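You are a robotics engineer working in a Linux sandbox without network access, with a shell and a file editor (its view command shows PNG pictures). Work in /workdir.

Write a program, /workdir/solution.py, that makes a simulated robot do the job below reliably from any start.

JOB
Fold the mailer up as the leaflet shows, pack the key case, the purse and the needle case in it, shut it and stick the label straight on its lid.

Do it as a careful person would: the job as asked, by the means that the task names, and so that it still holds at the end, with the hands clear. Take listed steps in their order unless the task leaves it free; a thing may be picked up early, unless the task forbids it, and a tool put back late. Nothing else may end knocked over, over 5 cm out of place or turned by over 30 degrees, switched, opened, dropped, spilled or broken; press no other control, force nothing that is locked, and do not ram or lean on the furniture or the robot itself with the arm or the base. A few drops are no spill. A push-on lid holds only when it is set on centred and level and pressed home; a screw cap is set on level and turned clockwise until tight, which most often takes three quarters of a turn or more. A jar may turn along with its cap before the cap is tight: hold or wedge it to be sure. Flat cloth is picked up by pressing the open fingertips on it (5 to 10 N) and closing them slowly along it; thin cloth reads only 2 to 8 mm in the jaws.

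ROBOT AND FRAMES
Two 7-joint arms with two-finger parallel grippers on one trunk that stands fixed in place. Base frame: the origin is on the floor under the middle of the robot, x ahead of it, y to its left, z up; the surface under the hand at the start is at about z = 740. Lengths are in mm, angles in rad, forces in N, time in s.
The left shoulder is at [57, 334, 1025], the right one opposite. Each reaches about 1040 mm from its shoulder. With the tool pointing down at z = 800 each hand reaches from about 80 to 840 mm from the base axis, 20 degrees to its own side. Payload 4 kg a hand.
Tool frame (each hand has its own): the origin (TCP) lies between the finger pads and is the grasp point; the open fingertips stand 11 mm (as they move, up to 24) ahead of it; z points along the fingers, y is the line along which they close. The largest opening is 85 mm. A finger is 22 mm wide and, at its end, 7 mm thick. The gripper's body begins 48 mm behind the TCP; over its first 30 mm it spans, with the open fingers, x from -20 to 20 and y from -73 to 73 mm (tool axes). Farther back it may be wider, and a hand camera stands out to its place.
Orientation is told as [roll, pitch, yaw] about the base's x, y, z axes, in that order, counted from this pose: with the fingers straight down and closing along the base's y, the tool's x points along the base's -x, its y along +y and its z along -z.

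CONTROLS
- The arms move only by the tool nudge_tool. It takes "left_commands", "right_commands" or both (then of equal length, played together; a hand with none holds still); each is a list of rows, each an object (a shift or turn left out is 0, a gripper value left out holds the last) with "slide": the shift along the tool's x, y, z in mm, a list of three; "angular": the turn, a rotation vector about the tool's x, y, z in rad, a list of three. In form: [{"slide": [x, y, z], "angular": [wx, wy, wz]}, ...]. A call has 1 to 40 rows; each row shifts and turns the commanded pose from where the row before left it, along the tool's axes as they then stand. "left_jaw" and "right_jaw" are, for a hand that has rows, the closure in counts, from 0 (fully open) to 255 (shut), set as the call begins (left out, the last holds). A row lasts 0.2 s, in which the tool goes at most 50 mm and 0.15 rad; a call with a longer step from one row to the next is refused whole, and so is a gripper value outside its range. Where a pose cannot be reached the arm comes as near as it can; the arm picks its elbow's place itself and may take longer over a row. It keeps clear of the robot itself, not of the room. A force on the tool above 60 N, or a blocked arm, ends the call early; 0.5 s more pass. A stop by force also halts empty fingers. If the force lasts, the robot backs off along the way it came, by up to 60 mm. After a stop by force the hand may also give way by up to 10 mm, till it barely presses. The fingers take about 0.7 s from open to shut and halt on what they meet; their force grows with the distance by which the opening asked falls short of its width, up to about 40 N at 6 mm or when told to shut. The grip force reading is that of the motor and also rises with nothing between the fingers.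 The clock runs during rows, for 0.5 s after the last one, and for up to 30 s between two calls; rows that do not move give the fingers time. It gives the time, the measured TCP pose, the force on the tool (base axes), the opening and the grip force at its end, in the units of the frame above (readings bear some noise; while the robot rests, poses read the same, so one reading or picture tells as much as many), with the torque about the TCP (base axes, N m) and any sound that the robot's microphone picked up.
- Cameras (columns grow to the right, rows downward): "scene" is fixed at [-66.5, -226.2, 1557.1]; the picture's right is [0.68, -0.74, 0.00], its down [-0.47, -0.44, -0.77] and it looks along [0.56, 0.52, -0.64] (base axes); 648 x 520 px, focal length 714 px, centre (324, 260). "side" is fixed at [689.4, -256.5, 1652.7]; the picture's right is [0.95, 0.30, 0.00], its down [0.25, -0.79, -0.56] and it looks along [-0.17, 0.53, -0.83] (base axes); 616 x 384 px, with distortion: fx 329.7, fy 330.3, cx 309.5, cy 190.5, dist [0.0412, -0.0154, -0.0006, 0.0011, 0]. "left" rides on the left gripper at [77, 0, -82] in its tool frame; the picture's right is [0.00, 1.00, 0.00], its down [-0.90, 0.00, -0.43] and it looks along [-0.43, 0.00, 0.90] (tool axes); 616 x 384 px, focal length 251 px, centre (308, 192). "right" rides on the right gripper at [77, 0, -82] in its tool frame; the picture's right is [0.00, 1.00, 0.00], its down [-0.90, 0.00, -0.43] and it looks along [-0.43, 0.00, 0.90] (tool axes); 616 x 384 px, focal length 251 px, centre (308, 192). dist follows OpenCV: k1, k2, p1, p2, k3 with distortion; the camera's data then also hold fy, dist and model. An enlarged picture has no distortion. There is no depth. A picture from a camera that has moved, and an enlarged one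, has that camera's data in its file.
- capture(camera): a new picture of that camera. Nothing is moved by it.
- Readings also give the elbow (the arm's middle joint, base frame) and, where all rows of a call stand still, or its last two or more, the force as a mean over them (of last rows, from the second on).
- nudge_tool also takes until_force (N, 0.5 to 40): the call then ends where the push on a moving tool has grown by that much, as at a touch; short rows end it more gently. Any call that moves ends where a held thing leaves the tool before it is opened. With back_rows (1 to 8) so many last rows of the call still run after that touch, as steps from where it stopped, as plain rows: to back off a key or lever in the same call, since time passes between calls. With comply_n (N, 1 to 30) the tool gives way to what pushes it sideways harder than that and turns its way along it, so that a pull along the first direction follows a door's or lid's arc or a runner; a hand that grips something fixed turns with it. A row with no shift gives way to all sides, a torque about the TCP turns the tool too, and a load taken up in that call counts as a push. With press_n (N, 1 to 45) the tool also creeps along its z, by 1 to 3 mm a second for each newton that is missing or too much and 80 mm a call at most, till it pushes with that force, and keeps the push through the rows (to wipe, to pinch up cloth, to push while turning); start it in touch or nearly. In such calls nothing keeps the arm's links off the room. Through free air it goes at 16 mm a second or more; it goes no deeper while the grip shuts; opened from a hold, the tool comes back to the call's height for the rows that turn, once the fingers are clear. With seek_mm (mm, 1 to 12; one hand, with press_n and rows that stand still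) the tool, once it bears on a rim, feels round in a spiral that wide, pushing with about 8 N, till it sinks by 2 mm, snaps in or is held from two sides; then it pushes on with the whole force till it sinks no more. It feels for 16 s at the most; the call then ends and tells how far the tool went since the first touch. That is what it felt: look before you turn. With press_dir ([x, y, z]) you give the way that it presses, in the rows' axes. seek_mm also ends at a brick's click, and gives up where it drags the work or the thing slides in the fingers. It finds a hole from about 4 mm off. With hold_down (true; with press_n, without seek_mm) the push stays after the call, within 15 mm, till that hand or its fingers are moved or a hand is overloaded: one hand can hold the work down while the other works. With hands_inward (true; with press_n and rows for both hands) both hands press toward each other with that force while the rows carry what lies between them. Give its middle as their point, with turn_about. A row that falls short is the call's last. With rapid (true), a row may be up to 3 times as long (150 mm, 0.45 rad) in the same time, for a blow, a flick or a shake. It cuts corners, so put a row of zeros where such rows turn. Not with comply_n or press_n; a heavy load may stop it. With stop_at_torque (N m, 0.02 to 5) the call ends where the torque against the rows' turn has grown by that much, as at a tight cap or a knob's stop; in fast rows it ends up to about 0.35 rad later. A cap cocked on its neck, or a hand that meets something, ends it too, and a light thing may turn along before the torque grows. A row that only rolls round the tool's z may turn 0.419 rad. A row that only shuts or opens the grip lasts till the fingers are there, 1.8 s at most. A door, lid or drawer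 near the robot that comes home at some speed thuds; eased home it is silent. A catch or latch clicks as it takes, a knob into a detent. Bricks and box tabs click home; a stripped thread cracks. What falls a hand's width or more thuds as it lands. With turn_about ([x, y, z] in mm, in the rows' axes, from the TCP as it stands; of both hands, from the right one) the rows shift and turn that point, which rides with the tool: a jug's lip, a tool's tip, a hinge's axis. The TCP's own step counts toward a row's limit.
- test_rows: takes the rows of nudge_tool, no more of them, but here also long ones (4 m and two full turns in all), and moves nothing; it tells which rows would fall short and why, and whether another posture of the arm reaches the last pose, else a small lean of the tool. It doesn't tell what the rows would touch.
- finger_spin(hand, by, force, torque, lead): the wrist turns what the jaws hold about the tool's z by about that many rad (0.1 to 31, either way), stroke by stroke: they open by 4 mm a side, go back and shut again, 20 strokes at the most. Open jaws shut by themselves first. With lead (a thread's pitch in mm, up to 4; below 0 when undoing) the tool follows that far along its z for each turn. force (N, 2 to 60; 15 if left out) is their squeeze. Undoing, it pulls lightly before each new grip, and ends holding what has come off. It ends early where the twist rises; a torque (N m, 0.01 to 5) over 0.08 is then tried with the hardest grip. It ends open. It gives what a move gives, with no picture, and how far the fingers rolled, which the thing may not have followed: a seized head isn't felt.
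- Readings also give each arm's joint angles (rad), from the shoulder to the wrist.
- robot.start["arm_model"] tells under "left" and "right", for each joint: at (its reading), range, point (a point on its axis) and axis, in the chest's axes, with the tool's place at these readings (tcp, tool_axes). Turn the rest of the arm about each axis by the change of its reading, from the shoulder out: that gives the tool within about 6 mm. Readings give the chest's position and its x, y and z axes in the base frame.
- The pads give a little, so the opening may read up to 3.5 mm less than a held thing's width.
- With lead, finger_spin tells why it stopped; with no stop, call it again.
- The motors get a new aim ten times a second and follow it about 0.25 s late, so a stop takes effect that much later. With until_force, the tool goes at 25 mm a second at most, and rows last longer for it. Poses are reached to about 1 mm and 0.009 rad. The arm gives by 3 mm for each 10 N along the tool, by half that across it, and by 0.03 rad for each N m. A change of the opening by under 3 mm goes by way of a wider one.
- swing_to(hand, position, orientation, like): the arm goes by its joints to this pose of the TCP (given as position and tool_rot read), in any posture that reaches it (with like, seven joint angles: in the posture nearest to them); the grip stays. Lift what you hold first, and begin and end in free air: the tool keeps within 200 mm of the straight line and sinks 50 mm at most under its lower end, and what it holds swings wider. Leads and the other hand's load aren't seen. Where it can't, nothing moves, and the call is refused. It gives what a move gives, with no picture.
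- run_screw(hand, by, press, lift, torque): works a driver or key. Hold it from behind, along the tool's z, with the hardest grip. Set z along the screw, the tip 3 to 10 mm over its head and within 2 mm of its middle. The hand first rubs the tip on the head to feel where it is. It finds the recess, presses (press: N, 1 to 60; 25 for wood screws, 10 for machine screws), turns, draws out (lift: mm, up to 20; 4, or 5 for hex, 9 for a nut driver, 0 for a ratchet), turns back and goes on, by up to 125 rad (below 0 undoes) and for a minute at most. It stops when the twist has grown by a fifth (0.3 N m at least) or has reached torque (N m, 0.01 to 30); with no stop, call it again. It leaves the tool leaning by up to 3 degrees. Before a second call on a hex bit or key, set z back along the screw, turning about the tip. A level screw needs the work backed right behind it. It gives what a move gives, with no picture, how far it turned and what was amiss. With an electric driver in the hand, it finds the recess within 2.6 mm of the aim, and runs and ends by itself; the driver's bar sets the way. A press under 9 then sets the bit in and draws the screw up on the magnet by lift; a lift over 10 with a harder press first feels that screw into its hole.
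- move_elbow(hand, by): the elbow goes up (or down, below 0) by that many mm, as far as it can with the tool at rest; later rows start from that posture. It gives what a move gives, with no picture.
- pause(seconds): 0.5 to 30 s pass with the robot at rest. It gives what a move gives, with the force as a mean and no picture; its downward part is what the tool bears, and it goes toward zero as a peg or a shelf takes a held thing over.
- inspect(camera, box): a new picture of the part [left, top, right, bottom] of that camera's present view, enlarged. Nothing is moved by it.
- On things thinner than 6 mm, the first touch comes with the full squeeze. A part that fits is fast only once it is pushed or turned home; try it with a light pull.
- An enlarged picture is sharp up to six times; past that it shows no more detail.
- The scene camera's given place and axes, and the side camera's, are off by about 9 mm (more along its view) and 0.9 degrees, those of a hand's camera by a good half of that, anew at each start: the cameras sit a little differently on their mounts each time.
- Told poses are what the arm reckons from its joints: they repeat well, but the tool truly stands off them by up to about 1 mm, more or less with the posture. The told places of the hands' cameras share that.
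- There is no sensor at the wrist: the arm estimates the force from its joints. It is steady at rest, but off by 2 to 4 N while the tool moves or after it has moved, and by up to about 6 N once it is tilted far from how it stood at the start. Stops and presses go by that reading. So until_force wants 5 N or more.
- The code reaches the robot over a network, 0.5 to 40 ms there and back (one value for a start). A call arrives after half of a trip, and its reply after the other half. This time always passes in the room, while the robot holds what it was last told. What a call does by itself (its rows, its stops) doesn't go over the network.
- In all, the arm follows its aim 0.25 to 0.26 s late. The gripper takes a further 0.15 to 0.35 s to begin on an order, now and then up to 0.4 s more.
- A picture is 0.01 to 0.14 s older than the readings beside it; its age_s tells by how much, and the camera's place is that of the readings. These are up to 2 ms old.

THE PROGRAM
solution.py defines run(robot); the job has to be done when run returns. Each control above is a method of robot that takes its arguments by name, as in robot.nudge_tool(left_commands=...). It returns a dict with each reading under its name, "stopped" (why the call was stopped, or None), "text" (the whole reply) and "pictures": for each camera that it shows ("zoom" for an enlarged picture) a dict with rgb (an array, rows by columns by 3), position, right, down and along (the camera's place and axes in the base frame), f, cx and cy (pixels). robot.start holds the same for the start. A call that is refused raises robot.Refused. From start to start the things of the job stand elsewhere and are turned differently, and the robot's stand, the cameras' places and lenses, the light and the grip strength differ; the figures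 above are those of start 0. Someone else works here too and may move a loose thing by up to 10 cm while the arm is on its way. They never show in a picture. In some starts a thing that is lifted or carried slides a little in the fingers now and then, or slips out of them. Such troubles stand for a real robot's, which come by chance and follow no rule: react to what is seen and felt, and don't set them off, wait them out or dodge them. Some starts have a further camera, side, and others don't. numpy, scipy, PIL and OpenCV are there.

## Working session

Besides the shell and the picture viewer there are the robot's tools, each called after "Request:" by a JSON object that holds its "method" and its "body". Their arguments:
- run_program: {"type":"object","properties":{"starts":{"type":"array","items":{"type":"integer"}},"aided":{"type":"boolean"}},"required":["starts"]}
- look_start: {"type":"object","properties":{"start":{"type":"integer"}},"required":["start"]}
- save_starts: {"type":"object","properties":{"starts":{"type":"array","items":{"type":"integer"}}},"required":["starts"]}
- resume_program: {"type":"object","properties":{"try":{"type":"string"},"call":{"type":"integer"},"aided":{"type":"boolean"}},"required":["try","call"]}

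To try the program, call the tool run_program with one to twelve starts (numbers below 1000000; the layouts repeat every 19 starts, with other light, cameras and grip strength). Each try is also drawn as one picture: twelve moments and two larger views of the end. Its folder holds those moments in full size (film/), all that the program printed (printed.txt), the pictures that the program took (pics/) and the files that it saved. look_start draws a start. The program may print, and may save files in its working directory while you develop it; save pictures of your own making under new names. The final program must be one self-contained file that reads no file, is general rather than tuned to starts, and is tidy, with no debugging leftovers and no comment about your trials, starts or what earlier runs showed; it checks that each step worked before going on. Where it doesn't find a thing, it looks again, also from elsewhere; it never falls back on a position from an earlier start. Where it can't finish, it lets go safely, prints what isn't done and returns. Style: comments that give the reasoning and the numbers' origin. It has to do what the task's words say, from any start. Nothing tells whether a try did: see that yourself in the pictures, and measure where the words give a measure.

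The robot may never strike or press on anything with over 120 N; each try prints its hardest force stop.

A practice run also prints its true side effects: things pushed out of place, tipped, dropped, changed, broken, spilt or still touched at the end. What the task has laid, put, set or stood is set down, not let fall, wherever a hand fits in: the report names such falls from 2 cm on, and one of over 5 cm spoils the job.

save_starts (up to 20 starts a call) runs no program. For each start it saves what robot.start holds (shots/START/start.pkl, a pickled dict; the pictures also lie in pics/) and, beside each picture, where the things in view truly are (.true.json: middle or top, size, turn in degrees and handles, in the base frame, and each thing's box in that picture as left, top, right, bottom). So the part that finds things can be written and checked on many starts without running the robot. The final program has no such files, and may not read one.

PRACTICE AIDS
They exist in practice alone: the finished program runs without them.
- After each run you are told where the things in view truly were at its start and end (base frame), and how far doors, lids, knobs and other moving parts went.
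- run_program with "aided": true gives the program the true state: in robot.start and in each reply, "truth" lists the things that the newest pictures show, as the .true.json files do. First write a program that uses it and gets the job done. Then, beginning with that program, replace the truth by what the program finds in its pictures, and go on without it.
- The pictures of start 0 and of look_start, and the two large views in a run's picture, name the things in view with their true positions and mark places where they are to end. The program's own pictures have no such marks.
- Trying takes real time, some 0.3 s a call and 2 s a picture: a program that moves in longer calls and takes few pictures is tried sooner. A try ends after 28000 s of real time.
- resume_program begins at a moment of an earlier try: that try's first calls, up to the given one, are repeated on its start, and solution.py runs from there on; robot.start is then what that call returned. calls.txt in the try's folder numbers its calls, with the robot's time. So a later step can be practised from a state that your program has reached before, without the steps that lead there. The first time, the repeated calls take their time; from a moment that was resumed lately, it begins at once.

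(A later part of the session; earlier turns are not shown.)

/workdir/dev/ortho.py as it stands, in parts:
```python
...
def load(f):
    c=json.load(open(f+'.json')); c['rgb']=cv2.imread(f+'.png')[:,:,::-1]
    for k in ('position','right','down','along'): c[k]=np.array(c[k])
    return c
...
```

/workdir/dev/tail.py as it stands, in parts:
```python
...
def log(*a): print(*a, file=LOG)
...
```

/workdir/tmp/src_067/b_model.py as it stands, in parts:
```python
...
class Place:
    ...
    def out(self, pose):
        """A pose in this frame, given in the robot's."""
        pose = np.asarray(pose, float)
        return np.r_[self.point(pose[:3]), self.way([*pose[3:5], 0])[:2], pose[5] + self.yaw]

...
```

```bash
cd /workdir; cat runs/068_start52/log.txt | cut -c1-190
```

```text
== survey #0 t0 real 0
#10 t11 survey survey at [477 252] -118 err [0.4 0.6] 0.1 | 
#10 t11 survey key case true [366.0, 452.0, 748.0] 36.0 tilt 0 err [-2.  0.] -2
#10 t11 survey purse true [617.0, 588.0, 749.0] -35.0 tilt 0 err [ 3. -4.] 5
#10 t11 survey needle case true [513.0, 540.0, 748.0] -33.0 tilt 0 err [-1.  0.] -5
#10 t11 survey label true [602.0, -50.0, 815.0] -90.0 tilt 0 err [-0.2 -0. ] 0
edge 300.0 mounts [-0.6  1.5 -4.2  0.4 -0.3  0.4] [ 0.3  2.8 -1.2 -0.3  0.6  0. ]
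== make_room #10 t11 real 23
#13 t17 make_room blank at [477 252] -118 err [1.3 2.9] 0.4 | 
#22 t33 picked lean 25 spin -144 w47.6 key case true [366.0, 452.0, 748.0] 36.0 tilt 0 err [-1.5 -1. ] 0
#32 t55 make_room blank at [477 252] -118 err [1.1 2.6] 0.4 | 
  #33 test of 7 rows: left hand would fall short: row 5, 6, 7 (row 5: joint 7 at its end (1 is at the shoulder); short by 51.0 mm and 0.105 rad; another posture of the arm reaches th
#41 t68 picked lean 25 spin 146 w40.1 needle case true [513.0, 540.0, 748.0] -33.0 tilt 0 err [-0.5  2. ] -1
#50 t84 make_room blank at [477 252] -118 err [1.5 2.8] 0.4 | 
drag to [453. 285.] -94 B [500. 230.] -94.0 C [600. 235.]
  #51 limit left [-0.54, 1.08, -1.17, 1.27, -2.17, -1.38, 3.05]
#60 t102 make_room blank at [453 282] -95 err [1.4 1.2] 0.3 | 
== front_wall #60 t102 real 187
#67 t115 front_wall look at [455 284] -95 err [2.9 2.1] -0.0 | <<< BAD
#75 t130 front_wall measure at [459 286] -95 err [2.  1.9] -0.2 front=6(8) | 
#83 t144 front_wall measure at [460 286] -96 err [2.2 2.4] 0.1 front=13(16) | 
#91 t164 front_wall measure at [460 286] -95 err [2.3 2. ] -0.2 front=85(85) lfe=-10(-9) rfe=-10(-9) | 
== back_wall #93 t167 real 381
#100 t177 raise_lid look at [459 287] -95 err [1.6 4.1] -0.1 | <<< BAD
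#108 t190 raise_lid measure at [459 287] -95 err [-0.3  0.9] -0.1 flap=11(16) | 
#129 t245 raise_lid measure at [461 289] -96 err [-0.5  2.3] -0.2 back=52(53) lid=2(1) flap=11(10) | 
#143 t278 back_wall measure at [461 289] -96 err [1.1 0.3] 0.5 back=84(84) lid=2(1) flap=11(10) | rbe 0(-8) 
  #146 limit left [-0.58, 1.1, -1.46, 0.73, -1.97, -1.85, 3.06]
== ears #146 t284 real 664
#162 t338 ear_left_back measure at [463 292] -96 err [1.7 1.2] 0.4 lbe=87(87) back=81(80) | rbe 0(-8) 
#168 t355 ear_left_front measure at [463 292] -96 err [1.5 1.2] 0.7 lfe=71(88) front=81(81) | rbe 0(-8) <<< BAD
#185 t398 ear_right_back measure at [462 290] -96 err [ 0.2 -1.1] -0.7 rbe=84(90) back=78(79) | 
#192 t417 ear_right_front measure at [462 290] -96 err [ 0.6 -0.6] -0.2 rfe=91(90) front=81(81) | 
== side_walls #198 t427 real 993
#205 t448 side_wall_right look at [462 290] -96 err [-1.7  0.5] 0.1 | 
#213 t462 side_wall_right measure at [463 291] -96 err [-1.7  0.2] -0.2 ri=13(14) | 
#220 t480 side_wall_right measure at [463 291] -96 err [-1.7  0.4] 0.0 ro=35(nan) ri=33(15) | <<< BAD
  #225 STOP stopped in row 4 (right hand): the held thing left the tool; the commanded pose is now the measured one
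  #232 STOP stopped in row 7 (right hand): the held thing left the tool; the commanded pose is now the measured one
  #232 heard: click, click
#253 t552 side_walls look at [498 230] -94 err [2.6 3.2] 0.4 | <<< BAD
#260 t560 side_wall_left look at [499 230] -94 err [0.7 3.8] 0.5 | <<< BAD
#268 t574 side_wall_left measure at [499 231] -94 err [0.8 3.2] 0.3 li=16(15) | 
#275 t589 side_wall_left measure at [500 231] -94 err [0.5 2.9] 0.3 lo=81(nan) li=21(17) | 
  #279 STOP stopped in row 4 (left hand): the held thing left the tool; the commanded pose is now the measured one
  #287 heard: click, click
== pack_all #294 t624 real 1426
#299 t631 pack_all look at [500 231] -94 err [1.6 3.4] -0.3 back=86(nan) lid=2(0) | <<< BAD
#309 t644 picked lean 25 spin -90 w47.6 key case true [381.0, 635.0, 748.0] -89.0 tilt 0 err [-0.5 -2.5] -1
#317 t658 pack_all look at [500 231] -94 err [1.5 3.3] -0.4 back=85(86) | <<< BAD
packed key case [ 0.1  3.3 11. ] yaw -90.0 tilt 0
#326 t669 picked lean 25 spin -32 w52.4 purse true [617.0, 588.0, 749.0] -35.0 tilt 0 err [ 2. -2.] 3
#335 t683 pack_all look at [500 231] -94 err [1.9 3.2] -0.4 back=85(86) | <<< BAD
packed purse [ 1.   4.4 29. ] yaw 89.0 tilt 0
#345 t698 picked lean 25 spin 90 w40.1 needle case true [515.0, 633.0, 748.0] -90.0 tilt 0 err [2.  2.5] 0
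#353 t712 pack_all look at [500 231] -94 err [1.9 3.1] -0.4 back=85(86) | <<< BAD
packed needle case [ 0.   4.3 46. ] yaw -90.0 tilt 0
== wings #354 t714 real 1590
#377 t767 wings measure at [600 235] -93 err [2.6 3.2] -0.8 lid=28(30) back=88(nan) | <<< BAD
== shut #377 t767 real 1708
#390 t796 shut look at [599 235] -93 err [2.5 2.9] -0.6 lid=30(32) flap=54(54) | <<< BAD
#392 t797 shut measure at [599 235] -93 err [1.2 1.2] 0.2 flap=34(54) lid=29(32) | <<< BAD
#399 t809 shut look at [599 235] -93 err [2.5 2.4] -0.2 back=88(87) lid=30(31) | 
  #402 STOP stopped in row 5 (left hand): the held thing left the tool; the commanded pose is now the measured one
  #406 STOP stopped in row 4 (right hand): the held thing left the tool; the commanded pose is now the measured one
#413 t839 shut measure at [599 236] -93 err [1.6 1.7] 0.2 lid=90(91) | 
== label_lid #413 t839 real 1870
#416 t844 again label true [602.0, -50.0, 815.0] -90.0 tilt 0 err [ 1.8 -0.9] -0
#428 t865 peeled label true [563.0, -51.0, 871.0] -93.0 tilt 65 err [40.8  0. ] 3
askew (15,)
label on lid [21.8  2.  70. ] yaw 2.0 tilt 2 [808.0, 812.0]
OK t919 real 2050
```

View /workdir/runs/068_start52/film.png

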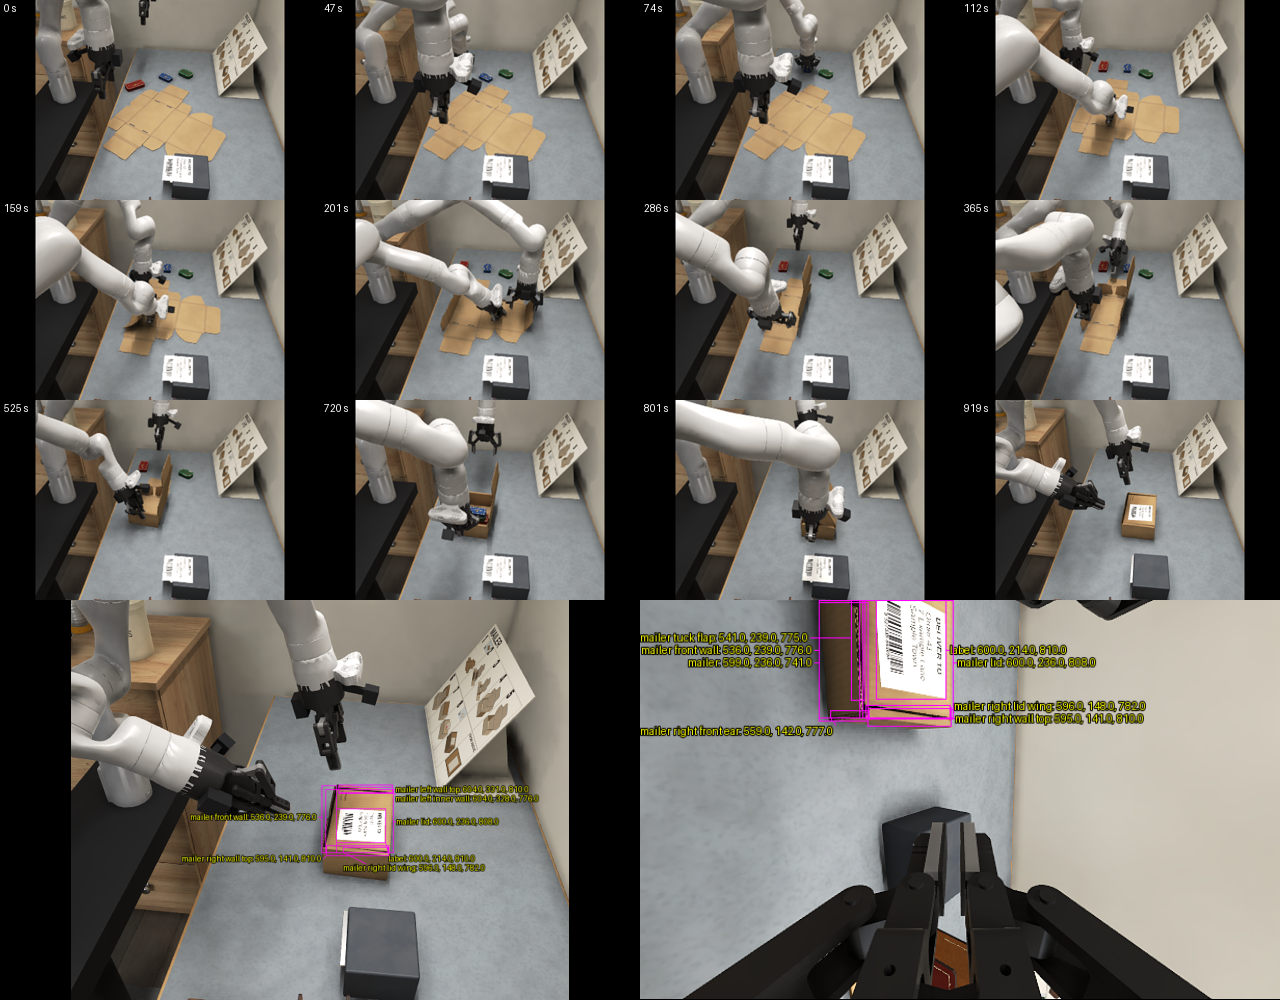

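```bash
cd /workdir && for n in 26 41 55 38 40; do echo "--- $n"; sed -n '/== wings/,$p' runs/068_start$n/log.txt | cut -c1-200 | grep -v "^{" ; done; echo --- 48;  sed -n '/== pack_all/,$p' runs/068_start48/log.txt | cut -c1-200| grep -v "^{"; echo --- 43; sed -n '/== back_wall/,$p' runs/068_start43/log.txt | cut -c1-250| grep -v "^{"
```

```text
--- 26
== wings #354 t703 real 1526
#377 t761 wings measure at [601 234] -93 err [1.8 1.3] -0.4 lid=33(34) back=88(nan) | 
== shut #377 t761 real 1650
#390 t791 shut look at [605 232] -93 err [1.7 1. ] -0.4 lid=40(40) flap=30(35) | 
#392 t792 shut measure at [605 232] -93 err [1.8 1.1] -0.4 flap=29(35) lid=40(40) | 
#405 t823 shut look at [606 229] -95 err [1.4 1.1] -0.4 lid=38(nan) flap=37(42) | 
#407 t824 shut measure at [606 229] -95 err [1.5 1.1] -0.4 flap=38(42) lid=37(nan) | 
#420 t856 shut look at [609 225] -99 err [1.3 1.2] 0.0 lid=38(nan) flap=39(43) | 
#422 t857 shut measure at [609 225] -99 err [1.6 1.3] -0.1 flap=39(43) lid=38(nan) | 
FAILED #422 t857 shut the flap would not fold ['shut:1626', 'crease_flap:1600', 'attempts:22']
--- 41
== wings #357 t680 real 1538
#380 t734 wings measure at [604 234] -102 err [ 1.7 -2.4] 0.6 lid=35(34) back=87(nan) | 
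== shut #380 t734 real 1662
#393 t763 shut look at [610 237] -97 err [ 1.8 -2.1] -0.4 lid=39(39) flap=32(33) | 
#395 t764 shut measure at [610 237] -97 err [ 1.7 -2. ] -0.3 flap=33(33) lid=39(39) | 
  #398 STOP stopped in row 12 (right hand): the arm was blocked (upper arm on something outside); the commanded pose is no
FAILED #398 t773 shut a move was stopped: stopped in row 12 (right hand): the arm was blocked (upper arm on something outside); the  ['shut:1626', 'crease_flap:1606', 'go:1094', 'both:1110']
--- 55
== wings #293 t574 real 1328
#316 t625 wings measure at [602 294] -93 err [3.  1.4] 0.0 lid=28(nan) back=88(nan) | 
== shut #316 t625 real 1429
#329 t654 shut look at [604 293] -93 err [2.6 1.9] -0.5 lid=34(36) flap=44(31) | <<< BAD
#331 t655 shut measure at [604 293] -93 err [1.2 1.5] -0.2 flap=29(31) lid=34(36) | 
  #340 STOP stopped in row 6 (right hand): the held thing left the tool; the commanded pose is now the measured one
#345 t688 shut look at [605 291] -95 err [2.3 2. ] -0.0 lid=38(nan) flap=40(41) | 
#347 t689 shut measure at [605 291] -95 err [2.6 2. ] -0.1 flap=40(41) lid=38(nan) | 
  #350 STOP stopped in row 12 (right hand): the arm was blocked (upper arm on something outside); the commanded pose is no
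FAILED #350 t696 shut a move was stopped: stopped in row 12 (right hand): the arm was blocked (upper arm on something outside); the  ['shut:1626', 'crease_flap:1606', 'go:1094', 'both:1110']
--- 38
== wings #327 t635 real 1376
#350 t688 wings measure at [601 236] -94 err [4.1 1.4] 0.1 lid=28(29) back=89(nan) | <<< BAD
== shut #350 t688 real 1479
#363 t716 shut look at [608 233] -96 err [3.8 1.5] -0.3 lid=38(40) flap=32(33) | <<< BAD
#365 t717 shut measure at [608 233] -96 err [1.4 1.3] -0.1 flap=31(33) lid=37(40) | 
#378 t748 shut look at [611 230] -99 err [4.1 1.4] 0.3 lid=38(40) flap=36(38) | <<< BAD
#380 t749 shut measure at [611 230] -99 err [1.  1.3] 0.1 flap=35(38) lid=37(40) | 
  #383 STOP stopped in row 12 (right hand): the arm was blocked (upper arm on something outside); the commanded pose is no
FAILED #383 t757 shut a move was stopped: stopped in row 12 (right hand): the arm was blocked (upper arm on something outside); the  ['shut:1626', 'crease_flap:1606', 'go:1094', 'both:1110']
--- 40
== wings #306 t605 real 1357
#329 t658 wings measure at [602 234] -93 err [3.5 0.8] -0.1 lid=33(34) back=88(nan) | <<< BAD
== shut #329 t658 real 1455
#342 t686 shut look at [612 235] -91 err [3.1 1. ] -0.9 lid=35(36) flap=49(30) | <<< BAD
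#344 t688 shut measure at [612 235] -91 err [2.1 0.7] -0.2 flap=30(30) lid=35(36) | 
#357 t719 shut look at [614 232] -94 err [3.2 1.5] -0.3 lid=39(39) flap=37(39) | <<< BAD
#359 t720 shut measure at [614 232] -94 err [2.1 0.9] -0.1 flap=37(39) lid=38(39) | 
#372 t751 shut look at [618 227] -99 err [3.  1.2] -0.2 lid=38(nan) flap=47(40) | 
#374 t752 shut measure at [618 227] -99 err [3.2 1.2] -0.3 flap=38(40) lid=38(nan) | 
FAILED #374 t752 shut the flap would not fold ['shut:1626', 'crease_flap:1600', 'attempts:22']
--- 48
== pack_all #269 t587 real 1362
#274 t594 pack_all look at [508 265] -92 err [21.   1.7] 0.4 back=83(nan) lid=12(9) | lw 51(65) <<< BAD
#284 t611 picked lean 25 spin 196 w47.6 key case true [347.0, 659.0, 748.0] 16.0 tilt 0 err [0.5 3. ] 0
#292 t629 pack_all look at [510 169] -104 err [-92.7 -25.1] 12.3 back=83(nan) | lw 65(85) <<< BAD
packed key case [-80.6 -15.9  73. ] yaw -81.0 tilt 39
#301 t642 picked lean 25 spin 90 w52.0 purse true [470.0, 639.0, 749.0] -90.0 tilt 0 err [0.5 1. ] 0
#310 t658 pack_all look at [516 119] -111 err [-43.6 -24.2] 6.4 back=83(nan) | <<< BAD
packed purse [-43.9 -13.7  30. ] yaw -84.0 tilt 56
#319 t671 picked lean 25 spin 92 w40.0 needle case true [603.0, 603.0, 748.0] 92.0 tilt 0 err [1.5 1.5] 0
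#328 t686 pack_all look at [513  98] -114 err [-18.8  -0.9] 0.4 back=86(nan) | <<< BAD
packed needle case [-22.8  -1.8  29. ] yaw -87.0 tilt 0
== wings #329 t688 real 1553
FAILED #337 t704 wings a wing was not caught ['wings:1577']
--- 43
== back_wall #66 t115 real 269
#73 t125 raise_lid look at [450 348] -99 err [0.6 2.4] 0.5 | 
  #79 limit left [-0.13, 1.24, -0.71, 0.61, -2.46, -1.34, 3.03]
#82 t139 raise_lid measure at [450 349] -99 err [0.2 2. ] 0.5 flap=15(15) | 
  #95 limit left [-0.81, 0.13, -0.76, 2.05, -3.08, -0.77, 1.75]
#104 t196 raise_lid measure at [453 347] -99 err [-2.5 -0.8] 0.1 back=50(54) lid=2(1) flap=10(10) | 
#118 t228 back_wall measure at [452 348] -99 err [-1.  -0.3] 0.5 back=85(85) lid=0(1) flap=10(10) | rbe 0(-9) 
  #121 limit left [-0.58, 1.26, -1.94, 0.76, -1.52, -2.05, 3.05]
  #121 left hand out of reach, approached as far as the arm can: row 6 (row 6: joint 6, 7 at its end (1 is at the shoulder); short by 5.0 mm and 0.0 rad)
  #122 limit left [-0.58, 1.26, -1.94, 0.76, -1.52, -2.05, 3.06]
  #122 left hand out of reach, approached as far as the arm can: row 1 (row 1: joint 6, 7 at its end (1 is at the shoulder); short by 18.0 mm and 0.0 rad)
  #123 limit left [-0.59, 1.26, -1.94, 0.76, -1.53, -2.04, 3.06]
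  #123 left hand out of reach, approached as far as the arm can: row 1 (row 1: joint 6, 7 at its end (1 is at the shoulder); short by 36.0 mm and 0.017 rad)
  #125 limit left [-0.59, 1.26, -1.95, 0.76, -1.52, -2.05, 3.07]
  #125 left hand out of reach, approached as far as the arm can: row 1 (row 1: joint 6, 7 at its end (1 is at the shoulder); short by 34.0 mm and 0.017 rad)
  #126 limit left [-0.6, 1.26, -1.95, 0.77, -1.52, -2.04, 3.06]
  #126 left hand out of reach, approached as far as the arm can: row 1 (row 1: joint 6, 7 at its end (1 is at the shoulder); short by 32.0 mm and 0.017 rad)
FAILED #126 t238 back_wall a move was stopped: left hand out of reach, approached as far as the arm can: row 1 (row 1: joint 6, 7 at its  ['back_wall:1445', 'go:1094', 'both:1110']
  #130 limit left [-0.6, 1.26, -1.95, 0.77, -1.52, -2.04, 3.06]
  #131 limit left [-0.59, 1.24, -1.95, 0.75, -1.52, -2.06, 3.07]
  #131 left hand out of reach, approached as far as the arm can: row 2 (row 2: joint 6, 7 at its end (1 is at the shoulder); short by 14.0 mm and 0.0 rad)
  #132 limit left [-0.6, 1.23, -1.95, 0.76, -1.52, -2.06, 3.05]
  #132 left hand out of reach, approached as far as the arm can: row 1 (row 1: joint 6, 7 at its end (1 is at the shoulder); short by 8.0 mm and 0.0 rad)
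  #133 limit left [-0.59, 1.23, -1.95, 0.75, -1.53, -2.06, 3.06]
  #133 left hand out of reach, approached as far as the arm can: row 1 (row 1: joint 6, 7 at its end (1 is at the shoulder); short by 7.0 mm and 0.017 rad)
  #134 limit left [-0.59, 1.22, -1.95, 0.74, -1.53, -2.06, 3.06]
  #134 left hand out of reach, approached as far as the arm can: row 1 (row 1: joint 6, 7 at its end (1 is at the shoulder); short by 7.0 mm and 0.017 rad)
  #135 limit left [-0.59, 1.22, -1.96, 0.74, -1.53, -2.06, 3.06]
  #135 left hand out of reach, approached as far as the arm can: row 1 (row 1: joint 6, 7 at its end (1 is at the shoulder); short by 13.0 mm and 0.017 rad)
  #136 limit left [-0.6, 1.2, -1.92, 0.74, -1.57, -2.05, 3.06]
  #136 left hand out of reach, approached as far as the arm can: row 1 (row 1: joint 6, 7 at its end (1 is at the shoulder); short by 11.0 mm and 0.017 rad)
```

```bash
cd /workdir && for n in 26 41 55 38 40 48 43; do echo "--- $n"; sed -n '/== make_room/,/== front_wall/p' runs/068_start$n/log.txt | grep "drag to\|blank at\|STOP\|limit\|short by" | cut -c1-90 | sed 's/make_room blank at//; s/ B \[.*//; s/ err.*//' | tr '\n' ';'; echo; done; cat dev/tr.py dev/elb.py
```

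```text
--- 26
#14 t18  [446 264] 30;#30 t44  [446 264] 30;drag to [447. 345.] -98;#39 t64  [486 234] -8;drag to [447. 345.] -98;#48 t81  [483 230] -10;drag to [447. 345.] -98;#57 t96  [481 232] -12;drag to [447. 345.] -98;  #58 limit right [0.66, 1.35, 0.22, 0.04, -0.22, 1.75, 0.71];#66 t119  [426 336] -93;drag to [447. 345.] -98;#75 t133  [441 345] -97;
--- 41
#13 t17  [409 266] -97;#30 t47  [409 266] -97;#46 t73  [409 266] -97;#63 t105  [409 266] -97;drag to [435. 315.] -106;#72 t120  [433 313] -106;
--- 55
#13 t17  [446 377] -64;drag to [435. 345.] -106;#22 t34  [433 345] -105;
--- 38
#14 t19  [414 255] -94;drag to [447. 255.] -90;#23 t33  [441 255] -89;drag to [447. 255.] -90;#32 t45  [441 255] -89;drag to [447. 255.] -90;#41 t59  [442 255] -89;drag to [447. 255.] -90;#50 t72  [442 255] -89;
--- 40
#14 t22  [451 257] -97;drag to [453. 285.] -90;#23 t36  [453 283] -91;
--- 48
#14 t19  [451 184] -98;#32 t53  [451 184] -98;drag to [453. 279.] -94;#42 t71  [453 276] -94;
--- 43
#13 t17  [472 286] -111;#31 t50  [472 286] -111;drag to [441. 345.] -98;  #32 limit left [-0.64, 1.02, -1.08, 1.32, -2.26, -1.31, 3.06];#41 t65  [441 343] -98;
import pickle,sys,numpy as np
# tr.py run_dir from to [hands] [j]
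np.set_printoptions(precision=1,suppress=True,linewidth=220)
t=pickle.load(open(sys.argv[1]+'/trace.pkl','rb')); a,b=int(sys.argv[2]),int(sys.argv[3]); hs=[h for h in ('left','right') if h[0] in (sys.argv[4] if len(sys.argv)>4 else 'lr')]
for n,name,r,k in t:
    if a<=n<=b:
        s='#%d t%.1f %s %s'%(n,r['t'],name[:5],{x:(np.round(y,2).tolist() if isinstance(y,list) else y) for x,y in k.items() if x not in('press_dir','like','position','orientation')})
        for h in hs: s+=' | %s p%s r%s F%s T%s w%.1f'%(h[0],np.array(r[h+'_position']),np.degrees(r[h+'_tool_rot']),np.array(r[h+'_contact_force']),np.round(r[h+'_wrist_torque'],2).tolist(),r[h+'_grip_width'])+(' q%s'%np.round(r[h+'_joint angles'],2).tolist() if len(sys.argv)>5 else '')
        print(s, (r['stopped'] or '')[:40])
import pickle,sys,numpy as np,re
np.set_printoptions(precision=2,suppress=True)
run=sys.argv[1]; a,b=map(int,sys.argv[2:4]); last={}
S={'left':np.array([60,327,1025.]),'right':np.array([60,-327,1025.])}
from scipy.spatial.transform import Rotation as Ro
def swivel(h,r):
    R=Ro.from_euler('xyz',r[h+'_tool_rot']).as_matrix()@np.diag([-1.,1,-1]); w=np.array(r[h+'_position'])-307*R[:,2]-S[h]; w/=np.linalg.norm(w)
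    e=np.array(r[h+'_elbow'])-S[h]; side=np.cross([0,0,1],w); side/=np.linalg.norm(side); up=np.cross(w,side)
    return np.degrees(np.arctan2(e@side,e@up))
marks={int(m[2]):m[1] for m in re.finditer(r'== (\w+) #(\d+)',open(run+'/log.txt').read())}; out=[]
for n,name,r,k in pickle.load(open(run+'/trace.pkl','rb')):
    if not a<=n<=b: continue
    for m in list(marks):
        if m<n: out.append('\n'+marks.pop(m)+':')
    for h in S:
        s=swivel(h,r)
        if abs(s-last.get(h,0))>12: out.append('#%d %s%+.0f'%(n,h[0],s)+(str(np.array(r[h+'_joint angles'])[4:]) if len(sys.argv)>4 else '')); last[h]=s
print(*out)
```

```bash
cd /workdir && cat > dev/flips.py <<'E'
import pickle,sys,numpy as np,re
np.set_printoptions(precision=2,suppress=True,linewidth=200)
for run in sys.argv[1:]:
    marks={int(m[2]):m[1] for m in re.finditer(r'== (\w+) #(\d+)',open(run+'/log.txt').read())}; was={'left':False,'right':False}; prev=None; out=[]
    for n,name,r,k in pickle.load(open(run+'/trace.pkl','rb')):
        step=[v for m,v in marks.items() if m<n][-1]
        for h in was:
            q=np.array(r[h+'_joint angles']); f=q[5]<0
            if f!=was[h]: out.append('%s#%d %s %s %s%s->%s%s'%(step,n,h[0],'FLIP' if f else 'back',np.int32(prev[h+'_position']),np.int32(np.degrees(prev[h+'_tool_rot'])),np.int32(r[h+'_position']),np.int32(np.degrees(r[h+'_tool_rot']))) if f else '%s#%d %s back(%s)'%(step,n,h[0],name[:5])); was[h]=f
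        prev=r
    print(run[5:],*out,sep='\n   ')
E
python dev/flips.py runs/068_* | sed 's/  */ /g'
```

```text
068_start26
 make_room#19 l FLIP [483 621 823][ 0 24 -158]->[485 620 787][ 0 24 -154]
 make_room#22 l back(nudge)
 back_wall#122 r FLIP [410 111 932][10 0 -6]->[417 289 768][ 46 -11 -11]
 back_wall#133 r back(nudge)
 ears#179 r FLIP [414 116 932][10 0 -6]->[533 193 769][ 48 -8 -10]
 ears#180 r back(nudge)
 ears#182 r FLIP [469 280 773][ 34 -18 -12]->[453 148 824][ 41 -13 -11]
 side_walls#201 r back(swing)
 side_walls#214 r FLIP [421 98 828][ 0 0 173]->[426 124 782][-44 0 173]
 side_walls#215 r back(nudge)
 side_walls#217 r FLIP [442 271 877][-44 0 173]->[421 87 845][-45 0 173]
 side_walls#223 r back(nudge)
 side_walls#285 l FLIP [501 326 794][ 0 19 175]->[502 326 784][ 0 30 175]
 pack_all#296 l back(nudge)
 pack_all#312 l FLIP [495 401 880][ 0 24 175]->[497 230 776][ 0 24 175]
 pack_all#315 l back(nudge)
 pack_all#330 l FLIP [494 401 881][ 0 24 175]->[497 232 793][ 0 24 175]
 pack_all#333 l back(nudge)
 pack_all#347 l FLIP [494 401 881][ 0 24 175]->[497 231 810][ 0 24 175]
 pack_all#350 l back(nudge)
 wings#364 l FLIP [539 310 919][ 0 -3 -178]->[563 320 849][ 6 50 -174]
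 wings#369 l back(swing)
068_start38
 back_wall#96 r FLIP [436 18 934][10 0 0]->[425 196 770][ 45 -10 -5]
 back_wall#107 r back(nudge)
 ears#154 r FLIP [549 109 770][48 -9 -4]->[476 189 773][ 34 -18 -5]
 side_walls#174 r back(swing)
 side_walls#196 r FLIP [450 131 838][-49 0 180]->[444 187 788][-11 19 176]
 side_walls#223 r back(swing)
 side_walls#257 l FLIP [500 325 793][ 0 20 176]->[501 326 787][ 0 27 175]
 pack_all#269 l back(nudge)
 pack_all#276 l FLIP [498 422 902][ 0 25 175]->[339 645 822][ 0 24 -139]
 pack_all#283 l back(nudge)
 pack_all#284 l FLIP [496 403 881][ 0 24 174]->[498 232 776][ 0 24 175]
 pack_all#287 l back(nudge)
 pack_all#302 l FLIP [496 403 881][ 0 24 174]->[497 233 793][ 0 25 174]
 pack_all#305 l back(nudge)
 pack_all#320 l FLIP [496 403 881][ 0 24 174]->[498 232 811][ 0 24 174]
 pack_all#323 l back(nudge)
 wings#337 l FLIP [541 311 920][ 0 -4 -178]->[563 320 848][ 6 50 -175]
 wings#342 l back(swing)
 shut#354 r FLIP [554 104 960][-78 -49 161]->[562 152 954][-78 -49 161]
 shut#357 r back(nudge)
 shut#368 r FLIP [574 -10 933][ -8 -4 146]->[537 102 929][-88 -23 168]
 shut#372 r back(nudge)
 shut#383 r FLIP [565 -11 933][ -9 -4 148]->[523 24 928][-86 -17 165]
 shut#390 r back(nudge)
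068_start40
 back_wall#69 r FLIP [445 46 933][ 9 0 -1]->[435 224 768][ 45 -10 -5]
 back_wall#80 r back(nudge)
 ears#126 r FLIP [445 51 934][ 9 0 -1]->[558 138 771][48 -9 -5]
 side_walls#148 r back(swing)
 side_walls#170 r FLIP [463 160 838][-49 0 178]->[458 217 789][-11 19 174]
 side_walls#196 r back(swing)
 side_walls#232 l FLIP [499 326 795][ 0 19 176]->[499 326 787][ 0 24 176]
 pack_all#245 l back(nudge)
 pack_all#252 l FLIP [491 424 902][ 0 25 176]->[386 594 823][ 0 24 -155]
 pack_all#259 l back(nudge)
 pack_all#260 l FLIP [490 402 882][ 0 25 176]->[495 231 776][ 0 25 176]
 pack_all#263 l back(nudge)
 pack_all#277 l FLIP [492 399 881][ 0 24 175]->[496 229 793][ 0 24 175]
 pack_all#280 l back(nudge)
 pack_all#298 l FLIP [490 402 881][ 0 24 176]->[496 231 811][ 0 25 176]
 pack_all#301 l back(nudge)
 wings#316 l FLIP [540 309 920][ 0 -4 -178]->[563 320 849][ 6 50 -174]
 wings#321 l back(swing)
068_start41
 front_wall#76 r FLIP [455 291 763][-40 0 164]->[455 291 763][-41 0 164]
 front_wall#93 r back(nudge)
 back_wall#118 r FLIP [364 85 932][ 10 0 -15]->[399 260 767][ 45 -11 -20]
 back_wall#130 r back(nudge)
 ears#176 r FLIP [368 90 933][ 9 0 -15]->[491 146 770][ 48 -8 -19]
 ears#192 r back(nudge)
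 side_walls#208 r FLIP [372 74 828][ 0 0 163]->[379 99 782][-44 0 164]
 side_walls#217 r back(nudge)
 side_walls#274 l FLIP [492 354 794][ 0 19 168]->[492 356 786][ 0 27 168]
 pack_all#286 l back(nudge)
 pack_all#302 l FLIP [492 430 881][ 0 25 168]->[475 261 776][ 0 25 168]
 pack_all#305 l back(nudge)
 pack_all#333 l FLIP [494 432 881][ 0 24 167]->[475 263 793][ 0 24 168]
 pack_all#336 l back(nudge)
 pack_all#350 l FLIP [494 431 881][ 0 25 167]->[475 262 811][ 0 24 167]
 pack_all#353 l back(nudge)
 wings#367 l FLIP [530 335 920][ 0 -4 174]->[576 324 847][ 7 50 177]
 wings#371 l back(nudge)
 shut#383 r FLIP [543 -5 933][ -6 -8 114]->[537 106 957][-79 -47 154]
 shut#396 r back(nudge)
 shut#398 r FLIP [566 -4 934][ -9 -4 148]->[528 41 944][-87 -18 166]
 shut#405 r back(nudge)
068_start43
 make_room#23 l FLIP [403 647 793][ 0 24 108]->[409 684 803][ 0 25 -90]
 back_wall#93 r FLIP [405 108 933][10 0 -8]->[417 286 767][ 45 -10 -12]
 back_wall#105 r back(nudge)
068_start48
 make_room#24 l FLIP [341 564 793][ 0 25 99]->[470 624 803][ 0 24 -90]
 back_wall#92 r FLIP [432 41 932][10 0 -4]->[433 218 767][ 45 -10 -9]
 back_wall#104 r back(nudge)
 ears#123 l back(swing)
 ears#154 r FLIP [570 154 770][48 -8 -2]->[492 230 774][ 34 -18 -4]
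 side_walls#174 r back(swing)
 side_walls#196 r FLIP [471 170 838][ -50 0 -178]->[464 227 792][-11 19 177]
 side_walls#222 r back(swing)
 side_walls#256 l FLIP [503 332 794][ 0 20 178]->[504 332 787][ 0 25 178]
 pack_all#270 l back(nudge)
 pack_all#286 l FLIP [493 436 883][ 0 25 178]->[507 263 793][ 0 25 178]
 pack_all#289 l back(nudge)
 pack_all#322 l FLIP [513 121 811][ 0 24 159]->[512 121 799][ 0 24 159]
 pack_all#324 l back(nudge)
068_start52
 make_room#23 l FLIP [373 457 794][ 0 24 35]->[376 613 803][ 0 23 -106]
 back_wall#118 r FLIP [427 45 932][10 0 -5]->[430 224 768][ 45 -10 -9]
 back_wall#130 r back(nudge)
 ears#149 l back(swing)
 ears#179 r FLIP [428 49 933][10 0 -5]->[544 128 770][48 -8 -9]
 side_walls#201 r back(swing)
 side_walls#214 r FLIP [436 33 828][ 0 0 174]->[439 59 782][-44 0 174]
 side_walls#215 r back(nudge)
 side_walls#223 r FLIP [449 157 837][-49 0 174]->[448 214 788][-11 19 170]
 side_walls#249 r back(swing)
 side_walls#284 l FLIP [501 324 794][ 0 19 176]->[502 326 782][ 0 30 176]
 pack_all#295 l back(nudge)
 pack_all#311 l FLIP [491 402 881][ 0 25 176]->[495 231 776][ 0 25 175]
 pack_all#314 l back(nudge)
 pack_all#328 l FLIP [491 401 881][ 0 24 175]->[496 230 792][ 0 24 175]
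 pack_all#331 l back(nudge)
 pack_all#347 l FLIP [491 401 881][ 0 25 176]->[496 231 811][ 0 25 176]
 pack_all#350 l back(nudge)
 wings#364 l FLIP [537 310 919][ 0 -3 -177]->[562 320 847][ 6 49 -174]
 wings#369 l back(swing)
068_start55
 back_wall#68 r FLIP [367 117 932][ 10 0 -15]->[399 292 769][ 45 -11 -19]
 back_wall#79 r back(nudge)
 ears#125 r FLIP [370 123 933][ 10 0 -15]->[499 181 770][ 48 -8 -19]
 ears#126 r back(nudge)
 ears#128 r FLIP [449 277 774][ 34 -19 -21]->[412 149 825][ 41 -13 -20]
 ears#141 r back(nudge)
 side_walls#157 r FLIP [375 107 827][ 0 0 164]->[381 132 781][-44 0 164]
 side_walls#159 r back(nudge)
 side_walls#160 r FLIP [422 274 877][-44 0 164]->[371 96 845][-44 0 164]
 side_walls#166 r back(nudge)
 side_walls#220 l FLIP [486 325 790][ 11 19 -179]->[486 330 789][ 6 19 178]
 pack_all#236 l back(nudge)
 pack_all#251 l FLIP [479 416 882][ 0 24 176]->[484 246 776][ 0 24 176]
 pack_all#254 l back(nudge)
 pack_all#268 l FLIP [481 417 881][ 0 24 176]->[486 246 793][ 0 24 176]
 pack_all#271 l back(nudge)
 pack_all#286 l FLIP [480 416 881][ 0 24 176]->[484 245 811][ 0 24 176]
 pack_all#289 l back(nudge)
 wings#303 l FLIP [526 326 919][ 0 -2 -177]->[563 380 849][ 6 50 -174]
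 wings#307 l back(nudge)
 shut#320 r FLIP [560 158 960][-78 -49 162]->[568 207 954][-78 -49 162]
 shut#323 r back(nudge)
 shut#334 r FLIP [581 48 933][ -8 -5 143]->[546 158 937][-86 -28 169]
 shut#338 r back(nudge)
```

```bash
cd /workdir && python dev/tr.py runs/068_start52 378 389 r | cut -c1-170; python dev/tr.py runs/068_start41 381 398 r j | cut -c1-220
```

```text
#378 t767.9 nudge {} | r p[576.8  -8.4 931.9] r[-0.1 -9.8 86. ] F[2.4 0.2 0.1] T[0.02, 0.39, 0.0] w24.1 
#379 t769.0 nudge {} | r p[576.9  -8.3 932.8] r[ -5.7  -8.3 121.5] F[1.8 0.7 1. ] T[-0.01, 0.34, 0.1] w24.1 
#380 t771.9 nudge {'right_jaw': 46} | r p[557.3 102.8 959.3] r[-78.9 -49.4 162.4] F[ 1.2 -1.3 -3.1] T[0.65, 0.27, 0.5] w69.7 
#381 t773.2 nudge {} | r p[564.6 151.  955.7] r[-78.8 -49.4 162.3] F[ 2.7 -1.3 -2. ] T[0.45, 0.36, 0.86] w69.7 
#382 t775.9 nudge {'right_jaw': 255} | r p[564.8 150.6 957.9] r[-79.4 -48.9 162.7] F[ 3.6 -1.5 -0.5] T[0.6, 0.13, 0.68] w3.1 
#383 t777.0 nudge {'right_jaw': 233} | r p[564.  150.4 955.8] r[-79.1 -49.3 162.5] F[ 4.2 -0.9 -2.1] T[0.4, 0.35, 0.9] w8.2 
#384 t781.5 nudge {} | r p[549.4 151.7 884.3] r[ -75.3   36.6 -174.1] F[ 0.9 -0.3  1. ] T[0.33, 0.26, 0.65] w8.5 
#385 t790.0 pause {'seconds': 8} | r p[549.8 151.4 884.4] r[ -75.2   36.5 -174.3] F[ 1.6 -1.1 -0.4] T[0.38, 0.31, 0.74] w8.5 
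#386 t791.8 nudge {} | r p[540.3 151.5 913. ] r[-77.9   1.1 176.9] F[ 3.9 -1.  -1.4] T[0.55, 0.45, 0.87] w8.2 
#387 t793.5 nudge {'right_jaw': 176} | r p[540.1 152.4 913. ] r[-78.    1.1 177.3] F[ 3.8 -0.7 -1.9] T[0.4, 0.33, 0.77] w25.8 
#388 t795.2 nudge {} | r p[532.8  24.4 939.8] r[-78.    1.1 177.2] F[ 2.9  1.2 -1. ] T[0.3, 0.38, 0.75] w25.8 
#389 t796.2 pause {'seconds': 0.5} | r p[533.1  24.5 939.7] r[-78.    1.1 177.3] F[ 2.9  1.1 -1. ] T[0.32, 0.38, 0.74] w25.8 
#381 t735.0 nudge {} | r p[543.6  -5.9 933.3] r[-0.2 -9.9 78. ] F[0.2 0.6 1.5] T[0.0, 0.19, 0.25] w24.0 q[0.78, 0.67, 0.47, 1.33, -0.47, 1.13, -2.0] 
#382 t735.9 nudge {} | r p[543.8  -5.6 933.7] r[ -6.   -8.2 114.6] F[-0.1  0.5  0. ] T[-0.01, 0.06, 0.15] w24.0 q[0.5, 0.65, -0.03, 1.32, -0.13, 1.06, -1.62] 
#383 t739.1 nudge {'right_jaw': 46} | r p[537.3 106.  957.1] r[-79.9 -47.8 154.8] F[-1.3  1.  -2.1] T[0.35, 0.02, 0.06] w70.0 q[-0.39, 1.71, -1.57, 1.96, -0.38, -0.35, -0.34] 
#384 t740.5 nudge {} | r p[551.3 155.8 952.1] r[-79.7 -47.8 155.3] F[-2.1  1.1 -1.3] T[0.03, -0.09, -0.12] w70.0 q[-0.27, 1.72, -1.58, 1.84, -0.37, -0.34, -0.35] 
#385 t743.0 nudge {'right_jaw': 255} | r p[551.3 155.8 952.7] r[-79.6 -48.  155. ] F[-1.7  0.4 -1.4] T[0.37, -0.27, 0.01] w2.7 q[-0.27, 1.72, -1.58, 1.84, -0.37, -0.34, -0.35] 
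#386 t744.1 nudge {'right_jaw': 233} | r p[551.2 155.8 952.4] r[-79.6 -48.1 155. ] F[-2.5  1.1 -2.4] T[0.29, 0.01, -0.05] w8.0 q[-0.27, 1.72, -1.58, 1.84, -0.37, -0.34, -0.35] 
#387 t748.6 nudge {} | r p[540.7 157.4 882.6] r[-75.3  36.3 177.9] F[-1.2  2.6  0.2] T[0.03, 0.18, 0.34] w9.2 q[-0.26, 1.61, -1.32, 1.75, 0.35, -0.13, 0.35] 
#388 t757.2 pause {'seconds': 8} | r p[540.9 157.4 882.7] r[-75.2  36.2 177.9] F[-1.1  1.9  0.2] T[0.1, 0.2, 0.2] w9.2 q[-0.26, 1.61, -1.32, 1.75, 0.35, -0.13, 0.35] 
#389 t758.9 nudge {} | r p[530.4 159.3 912.1] r[-77.9   0.8 168.9] F[-0.7  0.9 -1.2] T[0.29, 0.12, 0.19] w7.7 q[-0.26, 1.56, -1.36, 1.8, -0.0, -0.17, 0.02] 
#390 t760.6 nudge {'right_jaw': 176} | r p[530.5 159.3 912.3] r[-78.    0.9 168.8] F[-1.1  1.3 -1.4] T[0.47, 0.02, 0.11] w26.4 q[-0.26, 1.56, -1.36, 1.8, -0.0, -0.17, 0.02] 
#391 t762.4 nudge {} | r p[506.   34.8 939.9] r[-77.9   0.9 168.8] F[-0.8  1.3 -2.1] T[0.33, 0.08, 0.15] w26.0 q[-0.58, 1.49, -1.38, 2.02, 0.0, -0.06, 0.02] 
#392 t763.4 pause {'seconds': 0.5} | r p[506.1  34.9 939.7] r[-77.9   0.9 168.8] F[-0.4  1.  -2.3] T[0.4, 0.11, 0.2] w26.0 q[-0.58, 1.49, -1.37, 2.02, 0.0, -0.06, 0.02] 
#394 t764.5 pause {'seconds': 0.5} | r p[506.   35.  939.7] r[-77.9   0.9 168.8] F[ 0.   1.1 -2.3] T[0.42, 0.1, 0.27] w26.0 q[-0.58, 1.49, -1.37, 2.02, 0.0, -0.06, 0.02] 
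#396 t768.0 nudge {} | r p[566.7  -5.2 933.7] r[ -9.9  -0.6 169.7] F[-0.7  0.7  2.1] T[-0.07, 0.09, 0.27] w26.0 q[0.32, 0.74, -0.35, 1.2, 0.11, 1.13, -0.79] 
#397 t769.5 nudge {} | r p[566.9  -4.9 934. ] r[ -9.1  -4.2 148.7] F[0.  0.5 0.5] T[-0.13, 0.01, 0.25] w26.0 q[0.47, 0.71, -0.05, 1.2, -0.12, 1.13, -1.01] 
#398 t773.3 nudge {'right_jaw': 46} | r p[528.8  41.2 944.2] r[-87.3 -18.4 166.9] F[-0.9  1.5 -3.1] T[0.64, -0.1, -0.01] w69.5 q[-0.58, 1.74, -1.47, 1.95, -0.53, -0.02, 0.4] stopped in row 12 (right hand): the arm 
```

```bash
cd /workdir && sed -n '/== side_walls/,/== pack_all/p' runs/068_start48/log.txt | cut -c1-170 | tail -12; python dev/tr.py runs/068_start48 250 273 l j| cut -c1-200 | sed 's/ T\[[^]]*\]//; s/  */ /g'; ls runs/068_start48/film runs/068_start48/pics | tr '\n' ' ' | cut -c1-1500
```

```text
  #204 STOP stopped in row 7 (right hand): the held thing left the tool; the commanded pose is now the measured one
  #204 heard: click, click
  #205 STOP stopped in row 5 (right hand): the held thing left the tool; the commanded pose is now the measured one
#226 t513 side_walls look at [500 231] -94 err [-0.1  1.4] 0.2 | 
#233 t522 side_wall_left look at [506 237] -91 err [ 1.4 -1. ] -0.7 | 
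#241 t536 side_wall_left measure at [507 238] -91 err [1.4 0.1] -0.2 li=7(16) | <<< BAD
#248 t552 side_wall_left measure at [508 239] -91 err [0.4 0.5] -0.2 lo=26(nan) li=41(36) | 
  #256 STOP stopped in row 4 (left hand): the held thing left the tool; the commanded pose is now the measured one
  #257 STOP stopped in row 2 (left hand): the held thing left the tool; the commanded pose is now the measured one
  #259 STOP stopped in row 3 (left hand): the held thing left the tool; the commanded pose is now the measured one
  #262 heard: click, click
== pack_all #269 t587 real 1362
#250 t555.8 nudge {} | l p[512. 373.4 839. ] r[ 50.2 0.1 178.2] F[-0.5 6.6 6.2] w56.4 q[-0.69, 0.95, -0.24, 1.51, -0.56, 1.26, 0.86] 
#251 t560.6 nudge {} | l p[503.9 315.9 790.7] r[ 11.2 19.9 -177.8] F[-2.1 3.6 5.4] w56.8 q[-0.39, 0.64, -0.35, 2.2, -0.96, 0.02, 1.08] 
#252 t562.1 nudge {'left_jaw': 129} | l p[502.6 321.1 790.1] r[ 6.2 19.9 -179.3] F[-0.2 2.4 -2.7] w41.2 q[-0.24, 0.6, -0.22, 2.21, -0.97, 0.01, 1.05] 
#253 t563.4 nudge {'left_jaw': 165} | l p[502.8 323.4 793.4] r[ 1.2 20. 178.7] F[-0.5 2.5 -1.2] w31.2 q[-0.04, 0.57, -0.04, 2.21, -0.98, 0.01, 1.02] 
#254 t565.3 nudge {'left_jaw': 200} | l p[503.9 329.1 794.2] r[ 0.2 20.2 178.3] F[-2.5 -1.8 -3.3] w20.0 q[-0.03, 0.57, -0.02, 2.21, -0.98, 0.01, 1.02] 
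#255 t567.1 nudge {'left_jaw': 218} | l p[503.8 332.7 794.4] r[ 0.2 20.3 178.2] F[-1. -3. -2.8] w13.2 q[-0.05, 0.57, -0.03, 2.21, -0.97, 0.01, 1.03] 
#256 t568.5 nudge {'left_jaw': 218} | l p[504.2 332.6 787.1] r[ -0.2 25.6 178.3] F[ 0.2 -2.4 -1.7] w13.6 q[-0.35, 0.66, -0.44, 2.3, -0.82, -0.32, 0.92] stopped in row 4 (left hand
#257 t569.6 nudge {'left_jaw': 218} | l p[504.4 332.5 783.5] r[ -0.1 29.5 178.4] F[ 0.9 -0.4 -1.8] w13.6 q[-0.44, 0.73, -0.56, 2.35, -0.67, -0.5, 0.82] stopped in row 2 (left hand
#258 t570.4 nudge {'left_jaw': 218} | l p[504.2 332.8 783.3] r[ 0.1 30.2 178.4] F[-1.2 -2. 3.1] w13.2 q[-0.45, 0.74, -0.58, 2.37, -0.65, -0.52, 0.8] 
#259 t571.5 nudge {'press_n': 6} | l p[504.6 333. 781.5] r[ 0.1 30.1 178.5] F[ 0.4 -0.7 -1.3] w13.2 q[-0.45, 0.74, -0.57, 2.36, -0.65, -0.52, 0.8] stopped in row 3 (left hand)
#260 t572.4 nudge {'press_n': 6} | l p[504.9 333.1 779.5] r[ 0.1 30.2 178.3] F[-1.4 -1.4 7.4] w13.2 q[-0.45, 0.75, -0.58, 2.37, -0.64, -0.54, 0.8] 
#261 t574.2 nudge {'left_jaw': 235} | l p[504.9 334.7 779.1] r[ -0.6 30.2 178.2] F[-3.1 0.4 6.7] w9.2 q[-0.44, 0.75, -0.57, 2.37, -0.64, -0.54, 0.8] 
#262 t576.5 nudge {'press_n': 45} | l p[505.3 334.7 775.6] r[ -0.8 30.3 178.2] F[-10.2 1.2 44.4] w10.0 q[-0.44, 0.77, -0.56, 2.37, -0.63, -0.56, 0.79] 
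#263 t578.5 nudge {'press_n': 45, 'left_jaw': 197} | l p[505. 333.2 774.5] r[ 0. 29.5 178.2] F[-9.5 2.1 44.9] w19.2 q[-0.44, 0.76, -0.56, 2.35, -0.64, -0.52, 0.8] 
#264 t579.9 nudge {'left_jaw': 182} | l p[505.1 333.2 775.2] r[ 0. 29.7 178.2] F[-2.1 0.5 13.7] w24.0 q[-0.44, 0.76, -0.56, 2.36, -0.63, -0.52, 0.79] 
#265 t581.5 nudge {} | l p[504.6 333.5 875.6] r[ 0.2 30.1 178.2] F[-1. 1.1 -0.3] w24.0 q[-0.21, 0.36, -0.22, 2.3, -0.88, -0.06, 0.96] 
#266 t582.8 nudge {} | l p[504.5 334.3 874.9] r[ 0.1 30. 178.2] F[-0.9 0.5 0.4] w24.0 q[-0.21, 0.36, -0.22, 2.3, -0.88, -0.06, 0.96] 
#267 t584.2 nudge {} | l p[504.6 334.3 874.9] r[ 0.1 30. 178.2] F[-0.4 0.8 0.8] w24.0 q[-0.21, 0.36, -0.22, 2.3, -0.88, -0.06, 0.96] 
#268 t585.9 nudge {} | l p[504.6 334.1 874.9] r[ 0.1 30. 178.2] F[0.9 1.1 0.7] w24.0 q[-0.21, 0.36, -0.22, 2.3, -0.88, -0.06, 0.96] 
#269 t586.6 nudge {} | l p[504.6 334.4 874.9] r[ 0.1 30. 178.2] F[0.8 0.9 0.8] w24.0 q[-0.21, 0.36, -0.22, 2.3, -0.88, -0.06, 0.96] 
#270 t589.6 nudge {} | l p[506.3 483. 933.7] r[ 9.8 0.3 178.3] F[-1.8 0.8 1.3] w24.0 q[-0.42, 0.53, 0.03, 1.53, -0.18, 1.16, 0.55] 
#271 t591.1 nudge {} | l p[505.6 484.4 933.6] r[ 9.9 0.3 178.3] F[-1.4 0.6 0.9] w24.0 q[-0.42, 0.53, 0.03, 1.53, -0.18, 1.16, 0.56] 
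#272 t592.8 nudge {'left_jaw': 1} | l p[482.3 300.1 952.6] r[ -0.1 20.3 178.7] F[-1.1 0.3 0.1] w85.2 q[0.14, 0.17, 0.07, 2.08, 0.02, 0.54, -0.07] 
#273 t593.8 pause {'seconds': 0.5} | l p[482.4 300.4 952.2] r[ 0. 20.2 178.7] F[-1. 0.5 0.1] w85.2 q[0.14, 0.17, 0.07, 2.08, 0.01, 0.54, -0.06] 
runs/068_start48/film: 00_0s.png 01_31s.png 02_67s.png 03_99s.png 04_131s.png 05_166s.png 06_233s.png 07_301s.png 08_380s.png 09_484s.png 10_627s.png 11_712s.png  runs/068_start48/pics: 000_left.json 000_left.png 000_right.json 000_right.png 000_scene.json 000_scene.png 000_side.json 000_side.png 003_left.json 003_left.png 005_right.json 005_right.png 009_left.json 009_left.png 012_right.json 012_right.png 016_left.json 016_left.png 022_left.json 022_left.png 038_left.json 038_left.png 051_left.json 051_left.png 060_left.json 060_left.png 070_left.json 070_left.png 080_left.json 080_left.png 091_left.json 091_left.png 101_left.json 101_left.png 127_left.json 127_left.png 143_left.json 143_left.png 166_left.json 166_left.png 173_left.json 173_left.png 192_right.json 192_right.png 199_right.json 199_right.png 213_right.json 213_right.png 221_right.json 221_right.png 229_right.json 229_right.png 265_left.json 265_left.png 272_left.json 272_left.png 281_left.json 281_left.png 288_left.json 288_left.png 315_left.json 315_left.png 322_left.json 322_left.png 335_left.json 335_left.png 340_left.json 340_left.png 353_left.json 353_left.png 359_left.json 359_left.png 372_left.json 372_left.png 383_scene.json 383_scene.png 384_left.json 384_left.png 385_right.json 385_right.png 
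```

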